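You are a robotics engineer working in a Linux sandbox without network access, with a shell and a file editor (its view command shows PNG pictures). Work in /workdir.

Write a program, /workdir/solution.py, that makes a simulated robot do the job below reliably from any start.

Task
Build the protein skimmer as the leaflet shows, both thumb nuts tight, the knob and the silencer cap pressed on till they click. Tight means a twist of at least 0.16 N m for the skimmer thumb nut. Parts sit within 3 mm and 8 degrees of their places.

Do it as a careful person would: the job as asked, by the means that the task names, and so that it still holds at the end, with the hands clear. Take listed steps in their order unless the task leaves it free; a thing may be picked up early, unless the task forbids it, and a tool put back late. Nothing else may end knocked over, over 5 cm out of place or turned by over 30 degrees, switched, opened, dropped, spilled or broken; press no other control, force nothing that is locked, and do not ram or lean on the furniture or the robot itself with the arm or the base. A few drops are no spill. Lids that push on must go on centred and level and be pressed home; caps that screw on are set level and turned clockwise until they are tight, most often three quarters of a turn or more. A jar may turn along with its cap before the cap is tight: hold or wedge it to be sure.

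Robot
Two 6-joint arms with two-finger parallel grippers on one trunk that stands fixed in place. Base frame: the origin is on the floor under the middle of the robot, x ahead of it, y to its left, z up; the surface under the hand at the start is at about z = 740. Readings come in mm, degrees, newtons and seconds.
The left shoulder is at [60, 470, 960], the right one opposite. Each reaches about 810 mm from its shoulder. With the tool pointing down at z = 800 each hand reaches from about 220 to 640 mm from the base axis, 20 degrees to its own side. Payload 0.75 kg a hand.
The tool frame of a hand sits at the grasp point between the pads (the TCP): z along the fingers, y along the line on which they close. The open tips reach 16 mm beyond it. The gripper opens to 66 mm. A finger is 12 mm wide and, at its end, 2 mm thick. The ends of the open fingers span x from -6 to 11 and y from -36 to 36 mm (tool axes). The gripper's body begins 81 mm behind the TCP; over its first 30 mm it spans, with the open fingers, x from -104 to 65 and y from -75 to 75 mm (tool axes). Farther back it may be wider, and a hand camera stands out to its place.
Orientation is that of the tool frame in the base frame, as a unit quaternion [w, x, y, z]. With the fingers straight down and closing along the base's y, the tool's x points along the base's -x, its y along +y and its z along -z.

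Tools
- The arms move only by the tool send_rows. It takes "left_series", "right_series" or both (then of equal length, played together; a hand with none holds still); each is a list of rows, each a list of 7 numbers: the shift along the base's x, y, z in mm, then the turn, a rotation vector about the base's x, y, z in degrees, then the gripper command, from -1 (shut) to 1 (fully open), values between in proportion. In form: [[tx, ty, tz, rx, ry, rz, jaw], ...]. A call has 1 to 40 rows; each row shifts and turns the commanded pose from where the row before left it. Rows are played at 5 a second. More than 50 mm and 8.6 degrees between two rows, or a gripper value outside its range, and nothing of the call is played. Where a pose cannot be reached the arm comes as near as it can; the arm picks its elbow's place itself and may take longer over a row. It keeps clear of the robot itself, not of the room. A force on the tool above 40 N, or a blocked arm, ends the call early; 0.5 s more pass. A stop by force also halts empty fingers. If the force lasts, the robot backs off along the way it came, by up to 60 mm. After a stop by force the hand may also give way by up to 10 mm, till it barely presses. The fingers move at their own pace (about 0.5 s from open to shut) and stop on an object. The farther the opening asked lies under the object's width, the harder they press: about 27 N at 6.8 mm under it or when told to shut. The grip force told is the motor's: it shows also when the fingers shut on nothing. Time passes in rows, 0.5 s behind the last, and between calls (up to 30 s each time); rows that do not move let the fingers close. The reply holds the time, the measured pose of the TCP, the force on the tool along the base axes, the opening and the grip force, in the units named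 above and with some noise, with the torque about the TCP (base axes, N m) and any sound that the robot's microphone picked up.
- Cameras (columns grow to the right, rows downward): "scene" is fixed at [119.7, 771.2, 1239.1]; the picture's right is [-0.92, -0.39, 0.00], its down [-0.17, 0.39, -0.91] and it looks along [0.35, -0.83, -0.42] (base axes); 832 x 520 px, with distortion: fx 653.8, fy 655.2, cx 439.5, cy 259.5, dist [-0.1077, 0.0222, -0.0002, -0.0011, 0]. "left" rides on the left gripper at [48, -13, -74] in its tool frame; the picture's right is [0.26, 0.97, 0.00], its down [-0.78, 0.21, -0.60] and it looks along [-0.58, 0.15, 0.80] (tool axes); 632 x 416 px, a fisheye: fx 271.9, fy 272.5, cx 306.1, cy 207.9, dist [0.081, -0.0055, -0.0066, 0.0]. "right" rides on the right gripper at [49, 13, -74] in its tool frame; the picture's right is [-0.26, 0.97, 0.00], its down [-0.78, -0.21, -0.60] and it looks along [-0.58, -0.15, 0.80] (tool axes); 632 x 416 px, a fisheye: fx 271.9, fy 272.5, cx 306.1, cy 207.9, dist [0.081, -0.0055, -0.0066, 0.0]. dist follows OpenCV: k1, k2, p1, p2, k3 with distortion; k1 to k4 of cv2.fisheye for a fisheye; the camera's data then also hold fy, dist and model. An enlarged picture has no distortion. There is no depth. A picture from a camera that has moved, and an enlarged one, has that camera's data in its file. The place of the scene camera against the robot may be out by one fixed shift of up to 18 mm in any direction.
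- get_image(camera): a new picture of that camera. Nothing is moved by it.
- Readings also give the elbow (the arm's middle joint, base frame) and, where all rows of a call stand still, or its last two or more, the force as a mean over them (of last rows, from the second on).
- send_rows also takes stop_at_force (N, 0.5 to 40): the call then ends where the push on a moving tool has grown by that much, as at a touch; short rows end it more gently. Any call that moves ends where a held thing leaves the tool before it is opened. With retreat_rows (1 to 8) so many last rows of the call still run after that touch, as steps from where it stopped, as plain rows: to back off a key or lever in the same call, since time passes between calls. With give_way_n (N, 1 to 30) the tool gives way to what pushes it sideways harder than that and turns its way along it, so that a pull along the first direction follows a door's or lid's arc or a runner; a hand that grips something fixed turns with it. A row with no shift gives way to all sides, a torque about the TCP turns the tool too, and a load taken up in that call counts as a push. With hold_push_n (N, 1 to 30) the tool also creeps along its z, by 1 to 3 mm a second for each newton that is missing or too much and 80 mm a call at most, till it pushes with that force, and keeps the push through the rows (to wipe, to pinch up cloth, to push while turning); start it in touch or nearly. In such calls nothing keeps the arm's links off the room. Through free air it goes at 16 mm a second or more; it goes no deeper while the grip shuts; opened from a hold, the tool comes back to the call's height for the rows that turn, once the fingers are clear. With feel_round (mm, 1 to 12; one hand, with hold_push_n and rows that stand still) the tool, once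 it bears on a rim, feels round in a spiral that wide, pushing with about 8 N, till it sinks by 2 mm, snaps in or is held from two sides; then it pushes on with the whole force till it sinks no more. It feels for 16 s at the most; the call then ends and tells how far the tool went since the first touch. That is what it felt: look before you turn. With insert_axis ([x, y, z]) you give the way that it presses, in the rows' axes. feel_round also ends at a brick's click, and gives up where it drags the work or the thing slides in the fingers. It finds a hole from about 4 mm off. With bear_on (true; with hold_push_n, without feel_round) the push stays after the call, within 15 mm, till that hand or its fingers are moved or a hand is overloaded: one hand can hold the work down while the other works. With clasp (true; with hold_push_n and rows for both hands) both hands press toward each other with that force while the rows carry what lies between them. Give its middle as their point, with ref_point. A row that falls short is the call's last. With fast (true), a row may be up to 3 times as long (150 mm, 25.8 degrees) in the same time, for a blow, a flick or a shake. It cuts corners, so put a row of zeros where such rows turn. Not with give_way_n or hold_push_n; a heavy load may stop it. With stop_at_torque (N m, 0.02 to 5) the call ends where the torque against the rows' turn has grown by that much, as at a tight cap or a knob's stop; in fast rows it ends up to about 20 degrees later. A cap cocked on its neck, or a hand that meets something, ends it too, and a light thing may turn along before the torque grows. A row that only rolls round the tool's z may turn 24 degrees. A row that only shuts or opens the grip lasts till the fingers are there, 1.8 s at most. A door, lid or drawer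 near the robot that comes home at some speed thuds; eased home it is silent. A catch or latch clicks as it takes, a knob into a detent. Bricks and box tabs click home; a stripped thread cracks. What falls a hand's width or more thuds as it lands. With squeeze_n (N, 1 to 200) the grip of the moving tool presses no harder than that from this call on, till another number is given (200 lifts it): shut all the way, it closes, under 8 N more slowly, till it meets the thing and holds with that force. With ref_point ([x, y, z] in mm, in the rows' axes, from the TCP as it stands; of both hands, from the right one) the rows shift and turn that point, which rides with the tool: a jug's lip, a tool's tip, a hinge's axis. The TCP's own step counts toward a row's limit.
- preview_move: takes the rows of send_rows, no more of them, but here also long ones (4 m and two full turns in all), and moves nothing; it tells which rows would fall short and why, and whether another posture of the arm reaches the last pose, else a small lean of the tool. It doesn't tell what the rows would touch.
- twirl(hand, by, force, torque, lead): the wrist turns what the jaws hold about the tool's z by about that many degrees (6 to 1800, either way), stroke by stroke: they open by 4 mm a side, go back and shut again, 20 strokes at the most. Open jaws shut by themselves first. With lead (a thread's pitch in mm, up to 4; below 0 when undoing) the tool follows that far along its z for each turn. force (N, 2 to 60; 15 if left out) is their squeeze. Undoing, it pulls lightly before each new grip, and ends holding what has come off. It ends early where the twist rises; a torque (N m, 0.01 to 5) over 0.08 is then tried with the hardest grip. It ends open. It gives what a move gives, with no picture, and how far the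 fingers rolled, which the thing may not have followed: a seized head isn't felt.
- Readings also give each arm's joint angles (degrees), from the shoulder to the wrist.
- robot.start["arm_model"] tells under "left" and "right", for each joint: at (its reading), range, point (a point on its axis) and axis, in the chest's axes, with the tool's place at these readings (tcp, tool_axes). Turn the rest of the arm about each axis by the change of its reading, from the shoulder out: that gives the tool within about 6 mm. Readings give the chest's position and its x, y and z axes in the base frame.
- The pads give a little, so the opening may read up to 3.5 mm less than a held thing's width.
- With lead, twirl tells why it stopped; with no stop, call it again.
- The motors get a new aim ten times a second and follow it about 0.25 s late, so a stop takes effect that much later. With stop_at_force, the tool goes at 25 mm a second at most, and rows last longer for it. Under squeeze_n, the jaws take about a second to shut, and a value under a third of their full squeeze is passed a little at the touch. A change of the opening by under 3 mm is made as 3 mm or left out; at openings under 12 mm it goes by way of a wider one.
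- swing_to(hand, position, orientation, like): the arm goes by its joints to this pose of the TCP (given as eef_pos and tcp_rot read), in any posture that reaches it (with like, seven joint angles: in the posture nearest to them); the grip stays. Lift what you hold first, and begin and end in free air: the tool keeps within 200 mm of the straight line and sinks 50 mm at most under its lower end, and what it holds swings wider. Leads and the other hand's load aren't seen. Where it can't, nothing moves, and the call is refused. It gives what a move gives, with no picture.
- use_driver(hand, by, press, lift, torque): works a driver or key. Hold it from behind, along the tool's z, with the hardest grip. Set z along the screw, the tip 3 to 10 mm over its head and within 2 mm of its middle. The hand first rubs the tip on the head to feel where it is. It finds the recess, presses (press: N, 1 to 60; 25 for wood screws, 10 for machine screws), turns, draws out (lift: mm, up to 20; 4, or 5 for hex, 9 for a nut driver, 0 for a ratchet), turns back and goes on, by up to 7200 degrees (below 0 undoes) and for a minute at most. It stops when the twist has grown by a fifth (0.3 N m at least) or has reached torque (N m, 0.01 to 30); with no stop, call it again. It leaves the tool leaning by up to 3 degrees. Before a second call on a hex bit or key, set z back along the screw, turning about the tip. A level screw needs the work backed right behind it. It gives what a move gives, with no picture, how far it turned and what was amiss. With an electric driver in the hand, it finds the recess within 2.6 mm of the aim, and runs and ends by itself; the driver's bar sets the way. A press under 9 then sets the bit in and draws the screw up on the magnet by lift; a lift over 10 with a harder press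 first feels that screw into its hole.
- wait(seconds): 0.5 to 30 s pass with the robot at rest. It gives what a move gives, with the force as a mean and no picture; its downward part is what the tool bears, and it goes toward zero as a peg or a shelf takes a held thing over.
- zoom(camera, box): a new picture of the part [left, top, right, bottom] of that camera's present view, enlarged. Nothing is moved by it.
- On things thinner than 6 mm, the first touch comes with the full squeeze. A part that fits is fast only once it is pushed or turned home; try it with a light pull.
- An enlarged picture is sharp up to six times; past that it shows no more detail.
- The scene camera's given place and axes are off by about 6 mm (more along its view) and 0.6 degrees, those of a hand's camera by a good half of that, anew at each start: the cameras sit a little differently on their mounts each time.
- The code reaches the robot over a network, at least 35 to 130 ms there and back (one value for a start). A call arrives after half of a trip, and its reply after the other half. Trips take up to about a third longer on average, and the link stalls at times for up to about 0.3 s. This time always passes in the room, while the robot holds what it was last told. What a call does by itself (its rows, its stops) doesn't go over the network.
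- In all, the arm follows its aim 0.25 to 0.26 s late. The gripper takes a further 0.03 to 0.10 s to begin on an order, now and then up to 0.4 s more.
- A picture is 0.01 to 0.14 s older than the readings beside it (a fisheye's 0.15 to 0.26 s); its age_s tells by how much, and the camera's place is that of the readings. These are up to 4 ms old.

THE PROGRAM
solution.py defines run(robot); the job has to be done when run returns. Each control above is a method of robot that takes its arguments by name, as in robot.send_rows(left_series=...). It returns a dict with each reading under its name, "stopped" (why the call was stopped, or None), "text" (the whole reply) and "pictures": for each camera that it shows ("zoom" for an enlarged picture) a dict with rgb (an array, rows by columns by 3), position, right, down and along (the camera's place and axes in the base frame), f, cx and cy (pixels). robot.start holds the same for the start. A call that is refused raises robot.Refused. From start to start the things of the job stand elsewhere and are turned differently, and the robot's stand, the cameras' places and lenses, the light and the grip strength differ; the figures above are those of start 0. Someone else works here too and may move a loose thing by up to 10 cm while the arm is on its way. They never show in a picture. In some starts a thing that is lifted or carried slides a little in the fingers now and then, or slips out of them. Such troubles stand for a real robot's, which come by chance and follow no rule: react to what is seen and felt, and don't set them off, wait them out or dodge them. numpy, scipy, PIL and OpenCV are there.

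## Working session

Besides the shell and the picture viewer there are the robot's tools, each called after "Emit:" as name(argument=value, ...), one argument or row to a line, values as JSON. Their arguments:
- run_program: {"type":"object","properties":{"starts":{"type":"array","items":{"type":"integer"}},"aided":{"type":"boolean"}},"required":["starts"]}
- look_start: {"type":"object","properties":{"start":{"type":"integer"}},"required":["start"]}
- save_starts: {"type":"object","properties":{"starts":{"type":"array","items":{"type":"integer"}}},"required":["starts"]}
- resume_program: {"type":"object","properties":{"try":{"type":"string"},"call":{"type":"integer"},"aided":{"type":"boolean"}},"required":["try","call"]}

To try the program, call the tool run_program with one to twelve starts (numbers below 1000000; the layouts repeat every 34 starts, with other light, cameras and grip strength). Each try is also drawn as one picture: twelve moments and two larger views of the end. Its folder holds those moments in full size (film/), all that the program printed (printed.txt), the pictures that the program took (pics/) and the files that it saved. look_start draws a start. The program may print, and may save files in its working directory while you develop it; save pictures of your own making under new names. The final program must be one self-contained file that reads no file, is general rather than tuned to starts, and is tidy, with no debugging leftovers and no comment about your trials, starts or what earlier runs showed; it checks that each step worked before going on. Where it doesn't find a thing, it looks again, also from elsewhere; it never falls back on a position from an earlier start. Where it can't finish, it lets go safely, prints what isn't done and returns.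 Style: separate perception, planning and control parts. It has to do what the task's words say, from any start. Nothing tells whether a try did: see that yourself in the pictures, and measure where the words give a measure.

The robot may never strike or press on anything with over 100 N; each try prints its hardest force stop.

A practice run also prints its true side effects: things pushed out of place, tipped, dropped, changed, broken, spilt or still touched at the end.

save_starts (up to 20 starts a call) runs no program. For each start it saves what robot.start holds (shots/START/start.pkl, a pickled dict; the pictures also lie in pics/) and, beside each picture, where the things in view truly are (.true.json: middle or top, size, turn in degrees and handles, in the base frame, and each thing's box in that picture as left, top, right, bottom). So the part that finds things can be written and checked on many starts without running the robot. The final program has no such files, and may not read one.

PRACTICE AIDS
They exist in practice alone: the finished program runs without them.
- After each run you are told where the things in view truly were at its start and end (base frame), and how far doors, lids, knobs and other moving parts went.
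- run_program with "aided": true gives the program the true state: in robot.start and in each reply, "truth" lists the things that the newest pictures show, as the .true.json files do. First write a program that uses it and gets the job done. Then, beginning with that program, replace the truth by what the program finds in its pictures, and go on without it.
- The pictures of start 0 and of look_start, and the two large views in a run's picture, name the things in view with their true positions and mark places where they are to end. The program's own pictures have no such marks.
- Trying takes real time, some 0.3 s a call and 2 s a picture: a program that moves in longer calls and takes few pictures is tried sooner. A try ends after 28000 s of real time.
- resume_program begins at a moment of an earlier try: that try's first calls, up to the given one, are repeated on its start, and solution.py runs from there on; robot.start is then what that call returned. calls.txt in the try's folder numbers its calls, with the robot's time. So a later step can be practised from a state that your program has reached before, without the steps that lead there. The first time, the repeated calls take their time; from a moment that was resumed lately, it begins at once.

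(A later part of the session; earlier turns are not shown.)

```bash
cd /workdir; cat src/a_geom.py src/b_shape.py src/c_parts.py
```

```text
import functools
import itertools
import math
from typing import NamedTuple

import cv2
import numpy as np
from scipy.spatial import ConvexHull, cKDTree

# ======================================================================
# Geometry and kinematics
# ======================================================================

EX, EY, EZ = np.eye(3)
DEG = math.pi / 180


def unit(v):
    v = np.asarray(v, float)
    return v / np.maximum(np.linalg.norm(v, axis=-1, keepdims=True), 1e-12)


def norm(v):
    return float(np.linalg.norm(v))


def rot(vector):
    """Rotation matrix of a rotation vector in radians."""
    return cv2.Rodrigues(np.asarray(vector, float).reshape(3, 1))[0]


def rotvec(matrix):
    skew = np.array([matrix[2, 1] - matrix[1, 2], matrix[0, 2] - matrix[2, 0], matrix[1, 0] - matrix[0, 1]]) / 2
    sine, cosine = norm(skew), (np.trace(matrix) - 1) / 2
    if cosine < -0.9:
        return cv2.Rodrigues(np.ascontiguousarray(matrix))[0].ravel()
    return skew if sine < 1e-9 else skew * (math.atan2(sine, cosine) / sine)


def rot_y(a):
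    c, s = math.cos(a), math.sin(a)
    return np.array([[c, 0, s], [0, 1, 0], [-s, 0, c]])


def rot_z(a):
    c, s = math.cos(a), math.sin(a)
    return np.array([[c, -s, 0], [s, c, 0], [0, 0, 1]])


def pose(position=(0, 0, 0), rotation=None):
    T = np.eye(4)
    T[:3, 3] = position
    if rotation is not None:
        T[:3, :3] = rotation
    return T


def inv(T):
    return pose(-T[:3, :3].T @ T[:3, 3], T[:3, :3].T)


def apply(T, points):
    return np.asarray(points, float) @ T[:3, :3].T + T[:3, 3]


def shifted(T, by):
    return pose(T[:3, 3] + by, T[:3, :3])


def raised(T, by):
    return shifted(T, EZ * by)


def spun(T, angle):
    """The pose turned about its own z."""
    return pose(T[:3, 3], T[:3, :3] @ rot_z(angle))


def nudged(T, twist):
    """The pose shifted by twist[:3] and turned about its own origin by twist[3:], in the outer axes."""
    return pose(T[:3, 3] + twist[:3], rot(twist[3:]) @ T[:3, :3])


def twist_between(A, B):
    return np.concatenate([B[:3, 3] - A[:3, 3], rotvec(B[:3, :3] @ A[:3, :3].T)])


def turn_onto(a, b):
    """The least rotation that takes direction a to direction b."""
    axis = np.cross(a, b)
    return rot(unit(axis) * math.atan2(norm(axis), np.dot(a, b)))


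def angle_between(a, b):
    return math.atan2(norm(np.cross(a, b)), np.dot(a, b))


def wrap(angle):
    return (angle + math.pi) % (2 * math.pi) - math.pi


def yaw_of(T):
    return math.atan2(T[1, 0], T[0, 0])


def from_quaternion(q):
    q = unit(q)
    return rot(unit(q[1:]) * 2 * math.atan2(norm(q[1:]), q[0]))


def to_quaternion(R):
    v = rotvec(R)
    return [math.cos(norm(v) / 2), *(unit(v) * math.sin(norm(v) / 2))]


def tool_axes(azimuth, lean=0.0, roll=0.0):
    """The fingers point down, leaning toward the azimuth; with no roll the hand's camera is underneath."""
    return rot_z(azimuth) @ rot_y(math.pi - lean) @ rot_z(roll)


# An arm's joints are waist, shoulder, elbow, forearm roll, wrist pitch and wrist roll; its origin is the shoulder.
UPPER_ARM, FOREARM, HAND = np.array([59.55, 0.0, 300.0]), 300.0, 199.75
JOINT_LOW, JOINT_HIGH = np.radians([-168, -99, 26, -135, 14, -164]), np.radians([168, 66, 170, 135, 118, 164])


def chain(q):
    """Points on the joints' axes, the axes, and the tool's pose."""
    R1 = rot_z(q[0])
    elbow = R1 @ rot_y(q[1]) @ UPPER_ARM
    R3 = R1 @ rot_y(q[1] + q[2])
    wrist = elbow + R3[:, 2] * FOREARM
    R4 = R3 @ rot_z(q[3])
    R6 = R4 @ rot_y(q[4]) @ rot_z(q[5])
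    points = np.array([np.zeros(3), np.zeros(3), elbow, wrist, wrist, wrist])
    axes = np.array([EZ, R1[:, 1], R1[:, 1], R3[:, 2], R4[:, 1], R6[:, 2]])
    return points, axes, pose(wrist + R6[:, 2] * HAND, R6)


def forward(q):
    return chain(q)[2]


def jacobian(q):
    points, axes, T = chain(q)
    return np.vstack([np.cross(axes, T[:3, 3] - points).T, axes.T])


def inverse(T, limits=True):
    """Joint angles with the elbow up and the wrist bent downward, or None."""
    w = T[:3, 3] - T[:3, 2] * HAND
    out, span, upper = math.hypot(w[0], w[1]), norm(w), norm(UPPER_ARM)
    cosine = (span ** 2 - upper ** 2 - FOREARM ** 2) / (2 * upper * FOREARM)
    if abs(cosine) >= 1:
        return None
    bend, crank = math.acos(cosine), math.atan2(UPPER_ARM[0], UPPER_ARM[2])
    q0 = math.atan2(w[1], w[0])
    q1 = math.atan2(out, w[2]) - math.atan2(FOREARM * math.sin(bend), upper + FOREARM * cosine) - crank
    q2 = bend + crank
    W = (rot_z(q0) @ rot_y(q1 + q2)).T @ T[:3, :3]
    q = np.array([q0, q1, q2, math.atan2(W[1, 2], W[0, 2]), math.acos(min(1.0, max(-1.0, W[2, 2]))),
                  math.atan2(W[2, 1], -W[2, 0])])
    if limits and (np.any(q < JOINT_LOW) or np.any(q > JOINT_HIGH)):
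        return None
    return q


def weight_torques(q):
    """The torques of the arm's own weight at its joints, in N m."""
    points, axes, T = chain(q)
    hand = 0.8 * 100 * T[:3, 2]
    forearm = hand + 1.17 * (points[3] - points[2])
    arm = forearm + 2.09 * points[2]
    return 0.00981 * (np.cross([arm, arm, forearm, hand, hand, hand], -EZ) * axes).sum(1)


# ======================================================================
# Shapes: solids that can be ray-cast and outlined
# ======================================================================

ANY, TABLE, WHITE, RED, BLUE, YELLOW, BLACK, WOOD, GLASS, STEEL, FINGER = range(11)


class Lathe:
    """A solid of revolution about a vertical axis; the (r, z) profile runs with the solid on its left."""

    def __init__(self, material, profile, at=(0, 0), outlined=True):
        self.material, self.outlined = material, outlined
        self.at = np.array([at[0], at[1], 0.0])
        self.a = np.array(profile, float)
        self.b = np.roll(self.a, -1, axis=0)
        step = unit(self.b - self.a)
        self.normals = np.c_[step[:, 1], -step[:, 0]]
        self.real = self.a[:, 0] + self.b[:, 0] > 0
        self.radius = self.a[:, 0].max()
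        self.low = self.at + [-self.radius, -self.radius, self.a[:, 1].min()]
        self.high = self.at + [self.radius, self.radius, self.a[:, 1].max()]

    def cast(self, eye, rays):
        """Distance to the first hit along each ray, and the face that is hit."""
        eye = eye - self.at
        faces = np.flatnonzero(self.real)
        a, span, (nr, nz) = self.a[faces], (self.b - self.a)[faces], self.normals[faces].T
        flat = (rays[:, :2] ** 2).sum(1)[:, None]
        mixed, rise = (rays[:, :2] @ eye[:2])[:, None], rays[:, 2:]
        offset = nr * a[:, 0] + nz * (a[:, 1] - eye[2])
        A = nr ** 2 * flat - (nz * rise) ** 2 + 1e-15
        B = nr ** 2 * mixed + offset * nz * rise
        C = nr ** 2 * (eye[:2] @ eye[:2]) - offset ** 2
        disc = np.where(nr == 0, 0, B * B - A * C)
        root = np.sqrt(np.maximum(disc, 0))
        best = np.full(A.shape, np.inf)
        for t in ((-B - root) / A, (-B + root) / A):
            dr = np.sqrt(np.maximum(flat * t * t + 2 * mixed * t + eye[:2] @ eye[:2], 0)) - a[:, 0]
            dz = eye[2] + t * rise - a[:, 1]
            along = (dr * span[:, 0] + dz * span[:, 1]) / (span ** 2).sum(1)
            hit = (disc >= 0) & (t > 0) & (along >= 0) & (along <= 1) & (np.abs(dr * nr + dz * nz) < 1e-2)
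            best = np.where(hit & (t < best), t, best)
        return best.min(1), faces[best.argmin(1)]

    def outline(self, eye, spacing):
        """Points on corners and silhouettes, their tangents and the faces on their two sides."""
        eye = eye - self.at
        pieces = []
        for i, (a, b, n) in enumerate(zip(self.a, self.b, self.normals)):
            if a[0] > 0:
                count = int(np.clip(2 * math.pi * a[0] / spacing, 8, 240))
                turn = np.arange(count) * (2 * math.pi / count)
                c, s, level = np.cos(turn), np.sin(turn), np.zeros(count)
                pieces.append((np.c_[a[0] * c, a[0] * s, level + a[1]], np.c_[-s, c, level], (i - 1) % len(self.a), i))
            if self.real[i] and abs(n[0]) > 0.05:
                cosine = (a[0] - n[1] * (eye[2] - a[1]) / n[0]) / max(norm(eye[:2]), 1e-6)
                for side in ((1, -1) if abs(cosine) < 0.98 else ()):
                    turn = math.atan2(eye[1], eye[0]) + side * math.acos(cosine)
                    ends = [np.array([r * math.cos(turn), r * math.sin(turn), z]) for r, z in (a, b)]
                    pieces.append((*dotted(*ends, spacing), i, i))
        return [(points + self.at, *rest) for points, *rest in pieces]

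    def distance(self, points):
        """Distance of points from the solid, below zero inside it."""
        p = np.c_[np.hypot(*(points[:, :2] - self.at[:2]).T), points[:, 2]][:, None]
        a, b = self.a[self.real], self.b[self.real]
        along = np.clip(((p - a) * (b - a)).sum(2) / ((b - a) ** 2).sum(1), 0, 1)
        gap = np.linalg.norm(p - a - along[..., None] * (b - a), axis=2).min(1)
        crossing = (a[:, 1] > p[..., 1]) != (b[:, 1] > p[..., 1])
        at_r = a[:, 0] + (p[..., 1] - a[:, 1]) * (b[:, 0] - a[:, 0]) / (b[:, 1] - a[:, 1] + 1e-12)
        return np.where((crossing & (at_r > p[..., 0])).sum(1) % 2 == 1, -gap, gap)

    def surface(self, spacing):
        """Points on the faces that look outward or up."""
        rings = []
        for a, b, n in zip(self.a, self.b, self.normals):
            for r, z in np.linspace(a, b, int(norm(b - a) / spacing) + 2)[1:] if n.max() > 0.1 else [b]:
                turn = np.linspace(0, 2 * math.pi, int(2 * math.pi * r / spacing) + 1, endpoint=False)
                rings.append(np.c_[r * np.cos(turn), r * np.sin(turn), np.full(len(turn), z)])
        return np.vstack(rings) + self.at


class Block:
    """The convex hull of some corners."""

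    def __init__(self, material, corners, outlined=True):
        self.material, self.outlined = material, outlined
        self.corners = corners = np.array(corners, float)
        self.low, self.high = corners.min(0), corners.max(0)
        planes = {}
        for plane in ConvexHull(corners).equations:
            planes.setdefault(tuple(np.flatnonzero(np.abs(corners @ plane[:3] + plane[3]) < 0.03)), plane)
        members = sorted(planes)
        self.planes = np.array([planes[m] for m in members])
        self.edges = [(*corners[sorted(set(a) & set(b))], i, j) for (i, a), (j, b)
                      in itertools.combinations(enumerate(members), 2) if len(set(a) & set(b)) == 2]

    def cast(self, eye, rays):
        rate = rays @ self.planes[:, :3].T + 1e-15
        t = -(self.planes[:, :3] @ eye + self.planes[:, 3]) / rate
        entering = np.where(rate < 0, t, -np.inf)
        enter, leave = entering.max(1), np.where(rate > 0, t, np.inf).min(1)
        return np.where((enter < leave) & (enter > 0), enter, np.inf), entering.argmax(1)

    def outline(self, eye, spacing):
        return [(*dotted(a, b, spacing), i, j) for a, b, i, j in self.edges]

    def distance(self, points):
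        return (points @ self.planes[:, :3].T + self.planes[:, 3]).max(1)

    def surface(self, spacing):
        """Points on the top and the sides of the box round the block."""
        points = lattice(*(np.linspace(a, b, int((b - a) / spacing) + 2) for a, b in zip(self.low, self.high)))
        return points[(points == self.high).any(1) | (points == self.low)[:, :2].any(1)]


def lattice(*axes):
    return np.stack(np.meshgrid(*axes, indexing="ij"), -1).reshape(-1, len(axes))


def dotted(a, b, spacing):
    count = int(min(round(norm(b - a) / spacing), 200))
    return a + (np.arange(count)[:, None] + 0.5) / max(count, 1) * (b - a), np.tile(unit(b - a), (count, 1))


def box(material, xs, ys, zs, outlined=True):
    return Block(material, list(itertools.product(xs, ys, zs)), outlined)


def rod(material, radius, bottom, top, at=(0, 0), outlined=True):
    return Lathe(material, [(0, bottom), (radius, bottom), (radius, top), (0, top)], at, outlined)


def bounds(solids):
    """The eight corners of the box round some solids."""
    low, high = np.min([s.low for s in solids], 0), np.max([s.high for s in solids], 0)
    return np.array(list(itertools.product(*zip(low, high))))


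def cast_rays(placed, rays):
    """First opaque hits of rays from the origin among (solids, pose) pairs: distance, material, solid and face."""
    depth = np.full(len(rays), np.inf)
    material, owner, face = (np.full(len(rays), v) for v in (ANY, -1, -1))
    for number, (solids, T) in enumerate(placed):
        eye, local = inv(T)[:3, 3], rays @ T[:3, :3]
        per_unit = 1 / (local + 1e-15)
        for k, solid in enumerate(solids):
            if solid.material == GLASS:
                continue
            t0, t1 = (solid.low - eye) * per_unit, (solid.high - eye) * per_unit
            enter, leave = np.minimum(t0, t1).max(1), np.maximum(t0, t1).min(1)
            near = np.flatnonzero((enter <= leave) & (leave > 0) & (enter < depth))
            if len(near):
                t, f = solid.cast(eye, local[near])
                first = t < depth[near]
                near = near[first]
                depth[near], material[near], owner[near], face[near] = t[first], solid.material, number * 100 + k, f[first]
    return depth, material, owner, face


# ======================================================================
# The robot's hand and the parts of the kit, in mm; a part's origin is the middle of its underside
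# ======================================================================

TABLE_Z = 740.0
PLATFORM_X, PLATFORM_Z = 195.0, 845.0

PADS = np.array([3.55, 0.0, 13.6])
HAND_BODY = [box(FINGER, *span, outlined=False) for span in (
    ((-21, 22), (-75, 75), (-104, -76)), ((-35, 35), (-45, 45), (-104, -91)), ((-35, 35), (-35, 35), (-215, -104)),
    ((-113, -35), (-24, 24), (-140, -98)))]
ARM_LINK = [rod(FINGER, 36, -25, 325, outlined=False)]


@functools.lru_cache
def table_top(edge):
    return [box(TABLE, (edge, 760), (-680, 680), (TABLE_Z - 30, TABLE_Z))]


@functools.lru_cache
def hand_camera(sign):
    return [box(FINGER, (22, 48), (-sign * 5, -sign * 22), (-94, -85), False),
            box(FINGER, (43, 68), (-sign * 1, -sign * 28), (-99, -70), False)]


@functools.lru_cache(maxsize=64)
def fingers(width):
    """The two fingers at an opening, in the tool's axes."""
    blade = (((-1.45, 8.55), (0.05, 1.7), 15.6), ((-19.3, 18.15), (4.95, 24.1), -34))
    bulge = (((-19, 18), (5, 24), -33), ((-23, 28), (5.5, 28), -43), ((-27, 31), (5.5, 29), -52),
             ((-27, 28), (5.5, 29), -60))
    root = (((-20, 22), (4, 29), -60), ((-20, 22), (4, 29), -76))
    return [Block(FINGER, [(x, side * (width / 2 + y), z) for xs, ys, z in piece for x in xs for y in ys], piece is blade)
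            for side in (1, -1) for piece in (blade, bulge, root)]


def tube(material, inner, outer, bottom, top):
    return Lathe(material, [(inner, bottom), (outer, bottom), (outer, top), (inner, top)])


def seal(inner, outer, c):
    return Lathe(BLACK, [(inner + c, 0), (outer - c, 0), (outer, c), (outer, 5 - c), (outer - c, 5), (inner + c, 5),
                         (inner, 5 - c), (inner, c)])


SHAPES = {
    "base": [
        Block(WHITE, [(sx * (89.8 - d), sy * (59.8 - d), z) for sx in (1, -1) for sy in (1, -1)
                      for d, z in ((1.9, 0), (0, 1.9), (0, 10.4), (1.6, 12))]),
        *[rod(WHITE, 6, 12, 127, (x, -10)) for x in (-66, 66)],
        *[Lathe(STEEL, [(0, 127), (3, 127), (3, 143), (1.9, 144), (0, 144)], (x, -10)) for x in (-66, 66)],
        Lathe(WHITE, [(20.75, 12), (25.2, 12), (25.2, 21.5), (23.7, 23), (22.25, 23), (20.75, 21.5)], (0, -10)),
        Lathe(BLUE, [(5.45, 12), (10.25, 12), (10.25, 26), (8.25, 26), (5.45, 23)], (-46, 36)),
        Lathe(RED, [(8.55, 12), (13.3, 12), (13.3, 26), (11.4, 26), (8.55, 23)], (46, 36))],
    "seal board": [box(WOOD, (-97, 72), (-35.5, 35.5), (0, 8)), box(WOOD, (-76.5, -4.5), (-8, 8), (8, 17)),
                   box(WOOD, (15, 66.5), (-6, 6), (8, 17))],
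    "pipe stand": [box(WOOD, (-51, 117.5), (-34.5, 34.5), (0, 8)), box(WOOD, (-46, 47), (-22, 22), (8, 40))],
    "pump": [Lathe(BLACK, [(0, 0), (19, 0), (20, 1), (20, 37), (16.4, 40), (5.95, 40), (5.95, 54.5), (4.5, 56), (0, 56)])],
    "large seal": [seal(25.87, 29.13, 0.65)],
    "bubble plate": [Lathe(RED, [(6.5, 0), (23.55, 0), (23.55, 10.5), (22.55, 11.5), (6.5, 11.5)])],
    "body tube": [tube(GLASS, 25.85, 29, 0, 110)],
    "cone plate": [
        box(RED, (-79.9, 79.9), (-35.8, 61.9), (0.1, 7.9)),
        Lathe(WHITE, [(11, 8), (29, 8), (18, 30.5), (18, 50), (15.55, 50), (14.4, 48.8), (14.4, 36), (11, 36)]),
        *[rod(RED, radius, 7, 7.92, at) for radius, at in ((3.75, (66, 0)), (3.75, (-66, 0)), (5.8, (-46, 46)),
                                                           (8.8, (46, 46)))]],
    "thumb nut": [Lathe(WHITE, [(3.4, 0), (8, 0), (8, 6), (12.55, 6), (12.55, 16), (11.5, 17), (3.4, 17)])],
    "air pipe": [Lathe(BLUE, [(2.75, 0), (4, 0), (5, 1), (5, 144), (4, 145), (2.75, 145)])],
    "outlet pipe": [Lathe(WHITE, [(5.5, 0), (7, 0), (8, 1), (8, 149), (7, 150), (5.5, 150)])],
    "silencer": [Lathe(BLUE, [(5.4, 0), (8.9, 0), (8.9, 9.7), (15, 14.2), (15, 16), (18.5, 19.3), (18.5, 27), (15, 27),
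                              (15, 35.6), (11.9, 35.6), (11.9, 16), (0, 16), (0, 12), (5.4, 12)])],
    "knob": [Lathe(BLACK, [(8.3, 0), (14.25, 0), (14.25, 11.3), (13.85, 11.8), (13.85, 15.6), (11.8, 17.7), (0, 17.7),
                           (0, 12), (8.3, 12)])],
    "foam": [Lathe(YELLOW, [(0, 0), (9.8, 0), (11.2, 1.4), (11.2, 30.5), (9.7, 32), (0, 32)])],
    "silencer cap": [Lathe(WHITE, [(15.4, 0), (18.35, 0), (18.35, 26.4), (16.35, 28.4), (0, 28.4), (0, 24), (15.4, 24)])],
    "neck tube": [tube(GLASS, 11.15, 14, 0, 63.6)],
    "small seal": [seal(14.55, 19.05, 0.8)],
    "collection cup": [tube(RED, 14.65, 29.05, 0, 3), tube(GLASS, 26, 29.05, 3, 59.7), tube(GLASS, 14.65, 17.3, 3, 21.7)],
    "cup lid": [Lathe(RED, [(0, 0), (23.2, 0), (25.2, 2), (25.2, 6), (30, 6), (30, 9), (29, 10), (0, 10)]),
                Lathe(WHITE, [(0, 10), (9, 10), (9, 24), (7, 26), (0, 26)])],
}


class Grip(NamedTuple):
    """Where the pads take a part: across its middle, or across its wall at a radius."""
    height: float
    width: float
    wall: float = 0.0
    lift: float = 25.0
    pinch: float = 66.0
    centre: tuple = (0, 0)


GRIPS = {
    "base": Grip(17, 50.3, centre=(0, -10)), "large seal": Grip(4.3, 3.1, wall=27.6), "pump": Grip(30, 40),
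    "bubble plate": Grip(7, 47.1), "body tube": Grip(99, 58), "cone plate": Grip(41, 36), "thumb nut": Grip(10, 25.1),
    "air pipe": Grip(136, 10, lift=52), "outlet pipe": Grip(140, 16, lift=52), "silencer": Grip(24, 37, lift=40),
    "knob": Grip(10, 28.3), "foam": Grip(26, 22.4, pinch=7), "silencer cap": Grip(19, 36.7), "neck tube": Grip(54, 28),
    "small seal": Grip(4.3, 4.4, wall=16.8), "collection cup": Grip(50, 58.1), "cup lid": Grip(19, 18),
}


class Step(NamedTuple):
    """A part goes to a seat in its host's axes; the gates are the heights above the seat at which it must enter."""
    part: str
    host: str
    seat: tuple
    gates: tuple
    finish: str = "press"


LEAFLET = [
    Step("large seal", "base", (0, -10, 12), (11,), "slip on"),
    Step("pump", "base", (0, -10, 12), (11,)),
    Step("bubble plate", "pump", (0, 0, 40), (16,)),
    Step("body tube", "base", (0, -10, 17), (47, 6)),
    Step("cone plate", "base", (0, -10, 127), (17,)),
    Step("first nut", "base", (-66, -10, 135), (9,), "screw"),
    Step("second nut", "base", (66, -10, 135), (9,), "screw"),
    Step("air pipe", "base", (-46, 36, 12), (123, 14)),
    Step("outlet pipe", "base", (46, 36, 12), (123, 14)),
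    Step("silencer", "air pipe", (0, 0, 133), (12,)),
    Step("knob", "outlet pipe", (0, 0, 138), (12,), "click"),
    Step("foam", "silencer", (0, 0, 16), (19.6,)),
    Step("silencer cap", "silencer", (0, 0, 27), (21, 8.6), "click"),
    Step("neck tube", "cone plate", (0, 0, 36), (14,)),
    Step("small seal", "neck tube", (0, 0, 14), (49.6,), "slip on"),
    Step("collection cup", "neck tube", (0, 0, 19), (44.6,)),
    Step("cup lid", "collection cup", (0, 0, 53.7), (6,)),
]
```

```bash
cd /workdir; cat src/d_edges.py src/e_world.py
```

```text
# ======================================================================
# Perception: pictures, colours and the fit of an outline to a picture
# ======================================================================

def ramp(value, zero, one):
    return np.clip((value - zero) / (one - zero), 0, 1)


class Picture:
    """An undistorted picture with its colours balanced on the table top, at any coarseness."""

    TABLE_COLOUR = np.array([0.88, 1.0, 0.82], np.float32)
    CONTRAST = np.array([[0.33, 0.34, 0.33], [-1.4, 2.8, -1.4], [1.2, 0.0, -1.2]], np.float32)

    def __init__(self, data, usual_table=None):
        self.rgb = data["rgb"]
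        self.f, self.centre = data["f"], np.array([data["cx"], data["cy"]])
        self.size = np.array(self.rgb.shape[1::-1])
        self.table = self.table_colour(usual_table)
        self.balanced = (self.rgb * (self.TABLE_COLOUR / self.table)).astype(np.float32)
        self.levels = {}

    def table_colour(self, usual):
        small = cv2.resize(self.rgb, None, fx=0.125, fy=0.125, interpolation=cv2.INTER_AREA).reshape(-1, 3) + 1.0
        r, g, b = np.log(small).T
        green = (np.abs(g - (r + b) / 2 - 0.18) < 0.09) & (np.abs(r - b - 0.05) < 0.3) & (small[:, 1] > 50)
        self.table_share = green.mean()
        if self.table_share > 0.12 or (usual is None and green.any()):
            return np.percentile(small[green], 60, axis=0)
        return self.TABLE_COLOUR * 150 if usual is None else usual

    def level(self, scale):
        """The picture shrunk by a factor, and how much each pixel looks like each material."""
        if scale not in self.levels:
            image = self.balanced
            if scale > 1:
                image = cv2.resize(image, None, fx=1 / scale, fy=1 / scale, interpolation=cv2.INTER_AREA)
            image = cv2.GaussianBlur(image, (0, 0), 0.7)
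            self.levels[scale] = image
        return self.levels[scale]

    def project(self, points):
        return points[..., :2] / np.maximum(points[..., 2:], 1e-3) * self.f + self.centre

    def rays(self, pixels):
        return unit(np.c_[(pixels - self.centre) / self.f, np.ones(len(pixels))])

    def contains(self, pixels, margin=0):
        return np.all((pixels > margin) & (pixels < self.size - 1 - margin), axis=-1)


def likeness(colours):
    """How much balanced colours look like each material, from 0 to 1, along a new last axis."""
    r, g, b = np.moveaxis(np.log(colours + 0.03), -1, 0)
    green, warm, light = g - (r + b) / 2, r - b, colours.max(-1)
    grey = ramp(np.abs(warm), 0.42, 0.28) * ramp(r - g, 0.25, 0.15)
    like = np.zeros(colours.shape[:-1] + (FINGER + 1,), np.float32)
    like[..., TABLE] = ramp(green, 0.06, 0.11) * grey * ramp(light, 0.15, 0.3)
    like[..., WHITE] = ramp(green, 0.12, 0.07) * grey * ramp(light, 0.35, 0.5)
    like[..., RED] = ramp(r - g, 0.25, 0.45) * ramp(green, -0.04, -0.12)
    like[..., BLUE] = ramp(warm, -0.3, -0.55)
    like[..., YELLOW] = ramp(g - b, 0.55, 0.8) * ramp(green, 0.1, 0.2)
    like[..., BLACK] = like[..., FINGER] = ramp(light, 0.6, 0.38) * ramp(np.abs(warm), 0.7, 0.45)
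    like[..., WOOD] = ramp(warm, 0.25, 0.38) * ramp(np.abs(green - 0.04), 0.14, 0.08) * ramp(light, 0.25, 0.4)
    return like


KNOWN_COLOUR = np.isin(np.arange(FINGER + 1), (TABLE, WHITE, RED, BLUE, YELLOW, BLACK, WOOD, FINGER))


class Outline:
    """The edge points that a shape shows in a picture, with the materials expected on their two sides."""

    def __init__(self, picture, solids, T, others, scale=1.0, most=450):
        eye = inv(T)[:3, 3]
        rows = []
        for k, solid in enumerate(solids):
            if solid.outlined:
                reach = max(norm(eye - np.clip(eye, solid.low, solid.high)), 40.0)
                for points, tangents, f0, f1 in solid.outline(eye, max(5, 2.5 * scale) * reach / picture.f):
                    rows.append(np.c_[points, tangents, np.tile([k, f0, f1, solid.material], (len(points), 1))])
        rows = np.vstack(rows)
        seen = apply(T, rows[:, :3])
        rows = rows[(seen[:, 2] > 5) & picture.contains(picture.project(seen), 3 * scale)]
        rows = rows[spread(len(rows), 4 * most)]
        seen = apply(T, rows[:, :3])
        pixels = picture.project(seen)
        along = unit(picture.project(seen + 0.01 * rows[:, 3:6] @ T[:3, :3].T) - pixels)
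        normals = np.c_[-along[:, 1], along[:, 0]]
        offsets = np.array([-0.3, 0.3, -2.0 * scale, 2.0 * scale])
        rays = picture.rays((pixels + offsets[:, None, None] * normals).reshape(-1, 2))
        depth, material, owner, face = (a.reshape(4, -1) for a in cast_rays([(solids, T), *others], rays))
        own = (owner[:2] == rows[:, 6]) & ((face[:2] == rows[:, 7]) | (face[:2] == rows[:, 8]))
        glass = rows[:, 9] == GLASS
        visible = np.where(glass, (depth[:2] > np.linalg.norm(seen, axis=1) - 1.5).all(0),
                           own.any(0) & ((owner[0] != owner[1]) | (face[0] != face[1])))
        clean = (material[0] == material[2]) & (material[1] == material[3])
        contour = (material[2] != material[3]) & KNOWN_COLOUR[material[2:]].any(0) & ~glass
        contour &= ~np.isin(material[2:], (BLACK, FINGER)).all(0)
        keep = np.flatnonzero(visible & clean)
        keep = keep[spread(len(keep), most)]
        self.points, self.normals = rows[keep, :3], normals[keep]
        self.sides, self.contour, self.glass = material[2:, keep], contour[keep], glass[keep]
        self.solid, self.faces = rows[keep, 6].astype(int), rows[keep, 7:9].astype(int)
        self.weights = np.where(self.contour, 1.0, np.where(self.glass, 0.7, 0.35))

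    def __len__(self):
        return len(self.points)

    def jacobian(self, picture, T):
        """Pixels that each point moves along its normal for a twist of the shape, in the camera's axes."""
        seen = apply(T, self.points)
        n = self.normals * picture.f / seen[:, 2:]
        pull = np.c_[n, -(n * seen[:, :2]).sum(1) / seen[:, 2]]
        return np.c_[pull, np.cross(seen - T[:3, 3], pull)]

    def strength(self, step):
        """From 0 to 1, how clear an edge a step in colour is; one row for each point."""
        soft = np.where(self.glass, 0.035, 0.07)[:, None]
        return step ** 2 / (step ** 2 + soft ** 2)

    def agreement(self, first_before, first_after, second_before, second_after):
        """From 0 to 1, how well the change of material across an edge is the expected one."""
        change = np.maximum(first_before - first_after, second_after - second_before)
        both = (first_before - first_after + second_after - second_before) / 2
        agree = np.where(KNOWN_COLOUR[self.sides].all(0)[:, None], (change + both) / 2, change)
        return np.where(self.contour[:, None], np.clip(0.15 + 1.1 * agree, 0, 1), 1)


def spread(count, most):
    """At most so many indices, evenly spread."""
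    return np.arange(count) if count <= most else (np.arange(most) * (count / most)).astype(int)


def colour_step(before, after):
    return np.linalg.norm((after - before) @ Picture.CONTRAST.T, axis=-1)


class Fit:
    """A shape's pose in a camera's axes as one picture shows it."""

    def __init__(self, picture, solids, guess, spread_of_guess, others):
        self.picture, self.solids, self.others = picture, solids, others
        self.guess, self.T = guess, guess
        self.covariance = spread_of_guess + np.diag([0.02] * 3 + [1e-6] * 3)
        self.prior = np.linalg.inv(self.covariance)
        self.quality, self.count = 0.0, 0
        self.information, self.pull = np.zeros((6, 6)), np.zeros(6)

    def outline(self, T, scale, most=450):
        """The outline at a pose; what is not fixed to the camera shifts along with the shape."""
        moved = T @ inv(self.guess)
        others = [(solids, P if fixed else moved @ P) for solids, P, fixed in self.others]
        return Outline(self.picture, self.solids, T, others, scale, most)

    def candidates(self, budget=6000, most=4):
        """The best poses on a grid over what is uncertain, and the coarseness at which they were sought."""
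        outline = self.outline(self.guess, 1.0, 160)
        if len(outline) < 8:
            return [], 1.0
        root = np.linalg.cholesky(self.covariance)
        _, moves, ways = np.linalg.svd(outline.jacobian(self.picture, self.guess) @ root, full_matrices=False)
        moves = np.maximum(moves / math.sqrt(len(outline)), 1e-6)
        for scale in SCALES:
            counts = np.floor(3.2 * moves / (1.3 * scale) + 0.3)
            if np.prod(2 * counts + 1) <= 2 * budget:
                break
        axes = [np.arange(-n, n + 1) * 1.3 * scale / m for n, m in zip(counts, moves)]
        grid = np.stack(np.meshgrid(*axes), -1).reshape(-1, 6)
        grid = grid[np.linalg.norm(grid, axis=1) < 3.6]
        twists = grid @ ways @ root.T
        scores = self.score(outline, twists, scale) - 0.004 * (grid ** 2).sum(1)
        best = []
        floor = 0.75 * scores.max()
        while len(best) < most and scores.max() > floor:
            k = scores.argmax()
            best.append(nudged(self.guess, twists[k]))
            scores[np.linalg.norm((grid - grid[k]) * moves, axis=1) < 2.8 * scale] = -np.inf
        return best, scale

    def score(self, outline, twists, scale):
        seen = apply(self.guess, outline.points)
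        levers = np.cross(np.eye(3)[None], (seen - self.guess[:3, 3])[:, None])
        motion = np.concatenate([np.tile(np.eye(3), (len(seen), 1, 1)), levers], axis=1).astype(np.float32)
        pixels = self.picture.project(seen[:, None].astype(np.float32) + twists.astype(np.float32) @ motion)
        return edge_score(self.picture, outline, pixels, outline.normals[:, None], scale)

    def edges(self, outline, T, scale, reach):
        """Along each normal: where the picture has edges, and how well each suits the point."""
        centre = (self.picture.project(apply(T, outline.points)) + 0.5) / scale - 0.5
        steps = np.arange(-reach - 3, reach + 4)
        line = centre[:, None] + steps[None, :, None] * outline.normals[:, None]
        sideways = outline.normals[:, None, ::-1] * [1, -1]
        image = self.picture.level(scale)
        colours = sum(cv2.remap(image, (line + k * sideways).astype(np.float32), None, cv2.INTER_LINEAR,
                                borderMode=cv2.BORDER_REPLICATE) for k in (-1.5, 0, 1.5)) / 3
        step = colour_step(colours[:, :-2], colours[:, 2:])
        left, middle, right = step[:, 1:-3], step[:, 2:-2], step[:, 3:-1]
        like, row = likeness(colours), np.arange(len(outline))
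        first, second = like[row, :, outline.sides[0]], like[row, :, outline.sides[1]]
        suits = outline.strength(middle / (colours[:, 3:-3].mean(-1) + 0.15))
        suits = suits * outline.agreement(first[:, :-6], first[:, 6:], second[:, :-6], second[:, 6:])
        suits = suits * ((middle >= left) & (middle > right)) * (middle / (middle.max(1, keepdims=True) + 1e-9)) ** 0.25
        where = steps[3:-3] + np.clip(0.5 * (right - left) / np.maximum(2 * middle - left - right, 1e-9), -0.5, 0.5)
        return where * scale, suits

    def refine(self, T, scale, outline):
        """Pulls the outline onto the edges near it; gives the pose and the share of the outline that found one."""
        where, suits = self.edges(outline, T, scale, 5)
        J = outline.jacobian(self.picture, T)
        per_mm = np.linalg.norm(J[:, :3], axis=1)
        variance = (0.35 * scale) ** 2 + (0.08 * per_mm) ** 2
        tolerance = np.maximum(0.9 * scale, 0.22 * per_mm)
        offset, twist, row = twist_between(self.guess, T), np.zeros(6), np.arange(len(outline))
        for width in (3.0, 2.2, 1.6, 1.2, 1.0, 1.0):
            miss = (where - (J @ twist)[:, None]) / (width * tolerance[:, None])
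            belief = suits * np.exp(-0.5 * miss ** 2)
            pick = belief.argmax(1)
            found = belief[row, pick] * outline.weights
            weights = found / variance * min(1.0, 30 / max(found.sum(), 1e-6))
            information, pull = J.T @ (weights[:, None] * J), J.T @ (weights * where[row, pick])
            twist = np.linalg.solve(information + self.prior, pull - self.prior @ offset)
        self.information, self.pull = information, pull + information @ offset
        self.matches = (outline, T, where[row, pick], found)
        return nudged(T, twist), found.sum() / outline.weights.sum()

    def run(self):
        starts, scale = self.candidates()
        scales = [s for s in SCALES if s <= scale][::-2]
        scales = [scale] * 2 + scales[1:] + [1.0] * (1 + (scales[-1] > 1))
        for k, scale in enumerate(scales):
            ranked = []
            for T in starts:
                outline = self.outline(T, scale, 450 if scale == 1 else 250)
                if len(outline) >= 8:
                    ranked.append(self.refine(self.refine(T, scale, outline)[0], scale, outline) + (len(outline),))
                elif scale > 1:
                    ranked.append((T, 0.0, 0))
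            ranked.sort(key=lambda entry: -entry[1])
            if not ranked:
                self.quality, self.count = 0.0, 0
                return self
            self.T, self.quality, self.count = ranked[0]
            starts = [T for T, quality, _ in ranked[:max(1, min(3 - k, len(scales) - k - 1))] if quality >= 0.8 * self.quality]
        return self


SCALES = (1.0, 1.4, 2.0, 2.8, 4.0, 5.6, 8.0, 11.0, 16.0, 22.0)


def edge_score(picture, outline, pixels, normals, scale):
    """How well an outline suits the picture at each of many placings; pixels is points by placings by 2."""
    image = picture.level(scale)
    height, width = image.shape[:2]
    colours = image.reshape(-1, 3)
    index = []
    for side in (-1.3, 1.3):
        at = (pixels + 0.5) / scale + side * normals
        index.append(np.clip(at[..., 1], 0, height - 1).astype(int) * width + np.clip(at[..., 0], 0, width - 1).astype(int))
    used, place = np.zeros(len(colours), bool), np.zeros(len(colours), int)
    used[index[0]] = used[index[1]] = True
    place[used] = np.arange(used.sum())
    colours, before, after = colours[used], place[index[0]], place[index[1]]
    like, light = likeness(colours), colours.mean(1)
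    first, second = outline.sides[0][:, None], outline.sides[1][:, None]
    suits = outline.strength(colour_step(colours[before], colours[after]) / ((light[before] + light[after]) / 2 + 0.15))
    suits *= outline.agreement(like[before, first], like[after, first], like[before, second], like[after, second])
    return outline.weights @ suits / outline.weights.sum()


# ======================================================================
# Perception: one estimate of the arms' errors, the cameras and all things
# ======================================================================

def spreads(level=0.0, height=0.0, tilt=0.0, turn=0.0):
    """Standard deviations of a twist, from millimetres and degrees."""
    return np.array([level, level, height, tilt * DEG, tilt * DEG, turn * DEG])


def both_parts(R):
    """A rotation as it acts on twists."""
    return np.kron(np.eye(2), R)


class Frame:
    """A pose in its parent's axes, or in the room's if it has none."""

    def __init__(self, estimate, parent, local, spread):
        self.parent, self.local = parent, local
        self.slot = estimate.add(self, spread)

    @property
    def T(self):
        return pose_of(self.parent) @ self.local

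    def hangs_on(self, other):
        return self.parent is not None and (self.parent is other or self.parent.hangs_on(other))

    def motion(self):
        """The frame's twist in the room for each of its six errors."""
        return both_parts(pose_of(self.parent)[:3, :3])

    def correct(self, change):
        self.local = nudged(self.local, change)


def pose_of(frame):
    return np.eye(4) if frame is None else frame.T


class Joints(Frame):
    """An arm's tool as its joints place it: each joint reads wrong by a fixed angle."""

    def __init__(self, estimate, shoulder):
        super().__init__(estimate, shoulder, np.eye(4), np.radians([0.8, 0.4, 0.4, 2.2, 2.0, 2.6]))
        self.read, self.offsets = np.zeros(6), np.zeros(6)

    @property
    def angles(self):
        return self.read + self.offsets

    def motion(self):
        return super().motion() @ jacobian(self.angles)

    def correct(self, change=0.0):
        self.offsets = self.offsets + change
        self.local = forward(self.angles)


class Estimate:
    """A Kalman filter over frames that hang on one another."""

    def __init__(self):
        self.frames, self.P = [], np.zeros((0, 0))

    def add(self, frame, spread):
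        slot = slice(len(self.P), len(self.P) + 6)
        self.P = np.pad(self.P, (0, 6))
        self.P[slot, slot] = np.diag(spread ** 2)
        self.frames.append(frame)
        return slot

    def sensitivity(self, frame, point):
        H = np.zeros((6, len(self.P)))
        while frame is not None:
            motion = frame.motion()
            motion[:3] += np.cross(motion[3:].T, point - frame.T[:3, 3]).T
            H[:, frame.slot], frame = motion, frame.parent
        return H

    def relative(self, frame, observer):
        """The frame's pose in the observer's axes, and how that depends on all errors."""
        T, back = frame.T, inv(pose_of(observer))
        H = self.sensitivity(frame, T[:3, 3]) - self.sensitivity(observer, T[:3, 3])
        return back @ T, both_parts(back[:3, :3]) @ H

    def expected(self, frame, observer):
        """The frame's pose in the observer's axes, and its covariance."""
        T, H = self.relative(frame, observer)
        return T, H @ self.P @ H.T

    def observe(self, frame, observer, seen, information, pull=0.0):
        """Takes in that the frame lies at a pose in the observer's axes, as surely as the information says."""
        done = np.zeros(len(self.P))
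        for _ in range(3):
            T, H = self.relative(frame, observer)
            gain = self.P @ H.T @ np.linalg.inv(np.eye(6) + information @ H @ self.P @ H.T)
            change = gain @ (pull + information @ (twist_between(T, seen) + H @ done)) - done
            for each in self.frames:
                each.correct(change[each.slot])
            done += change
            if np.abs(change.reshape(-1, 6) / spreads(1, 1, 0.3, 0.3)).max() < 1:
                break
        self.P = self.P - gain @ information @ H @ self.P
        self.P = (self.P + self.P.T) / 2

    def attach(self, frame, parent):
        """From now on the frame moves with another one."""
        frame.local, H = self.relative(frame, parent)
        frame.parent = parent
        self.P[frame.slot] = H @ self.P
        self.P[:, frame.slot] = self.P @ H.T

    def loosen(self, frame, spread, about=None):
        """The frame may have moved: the spread is in the axes and about the origin of a pose, or the frame's own."""
        about = frame.T if about is None else about
        motion = both_parts(about[:3, :3]) * spread
        motion[:3] += np.cross(motion[3:].T, frame.T[:3, 3] - about[:3, 3]).T
        motion = frame.motion().T @ motion
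        self.P[frame.slot, frame.slot] += motion @ motion.T

    def fade(self, frame, kept, spread):
        """Forgets part of what is known of a frame that strays round its parent."""
        frame.local = nudged(np.eye(4), kept * twist_between(np.eye(4), frame.local))
        self.P[frame.slot] *= kept
        self.P[:, frame.slot] *= kept
        self.P[frame.slot, frame.slot] += np.diag(spread ** 2) * (1 - kept ** 2)

    def put(self, frame, parent, local, spread):
        """Forgets where the frame was, and starts anew from a guess."""
        self.fade(frame, 0.0, spread)
        frame.parent, frame.local = parent, local
```

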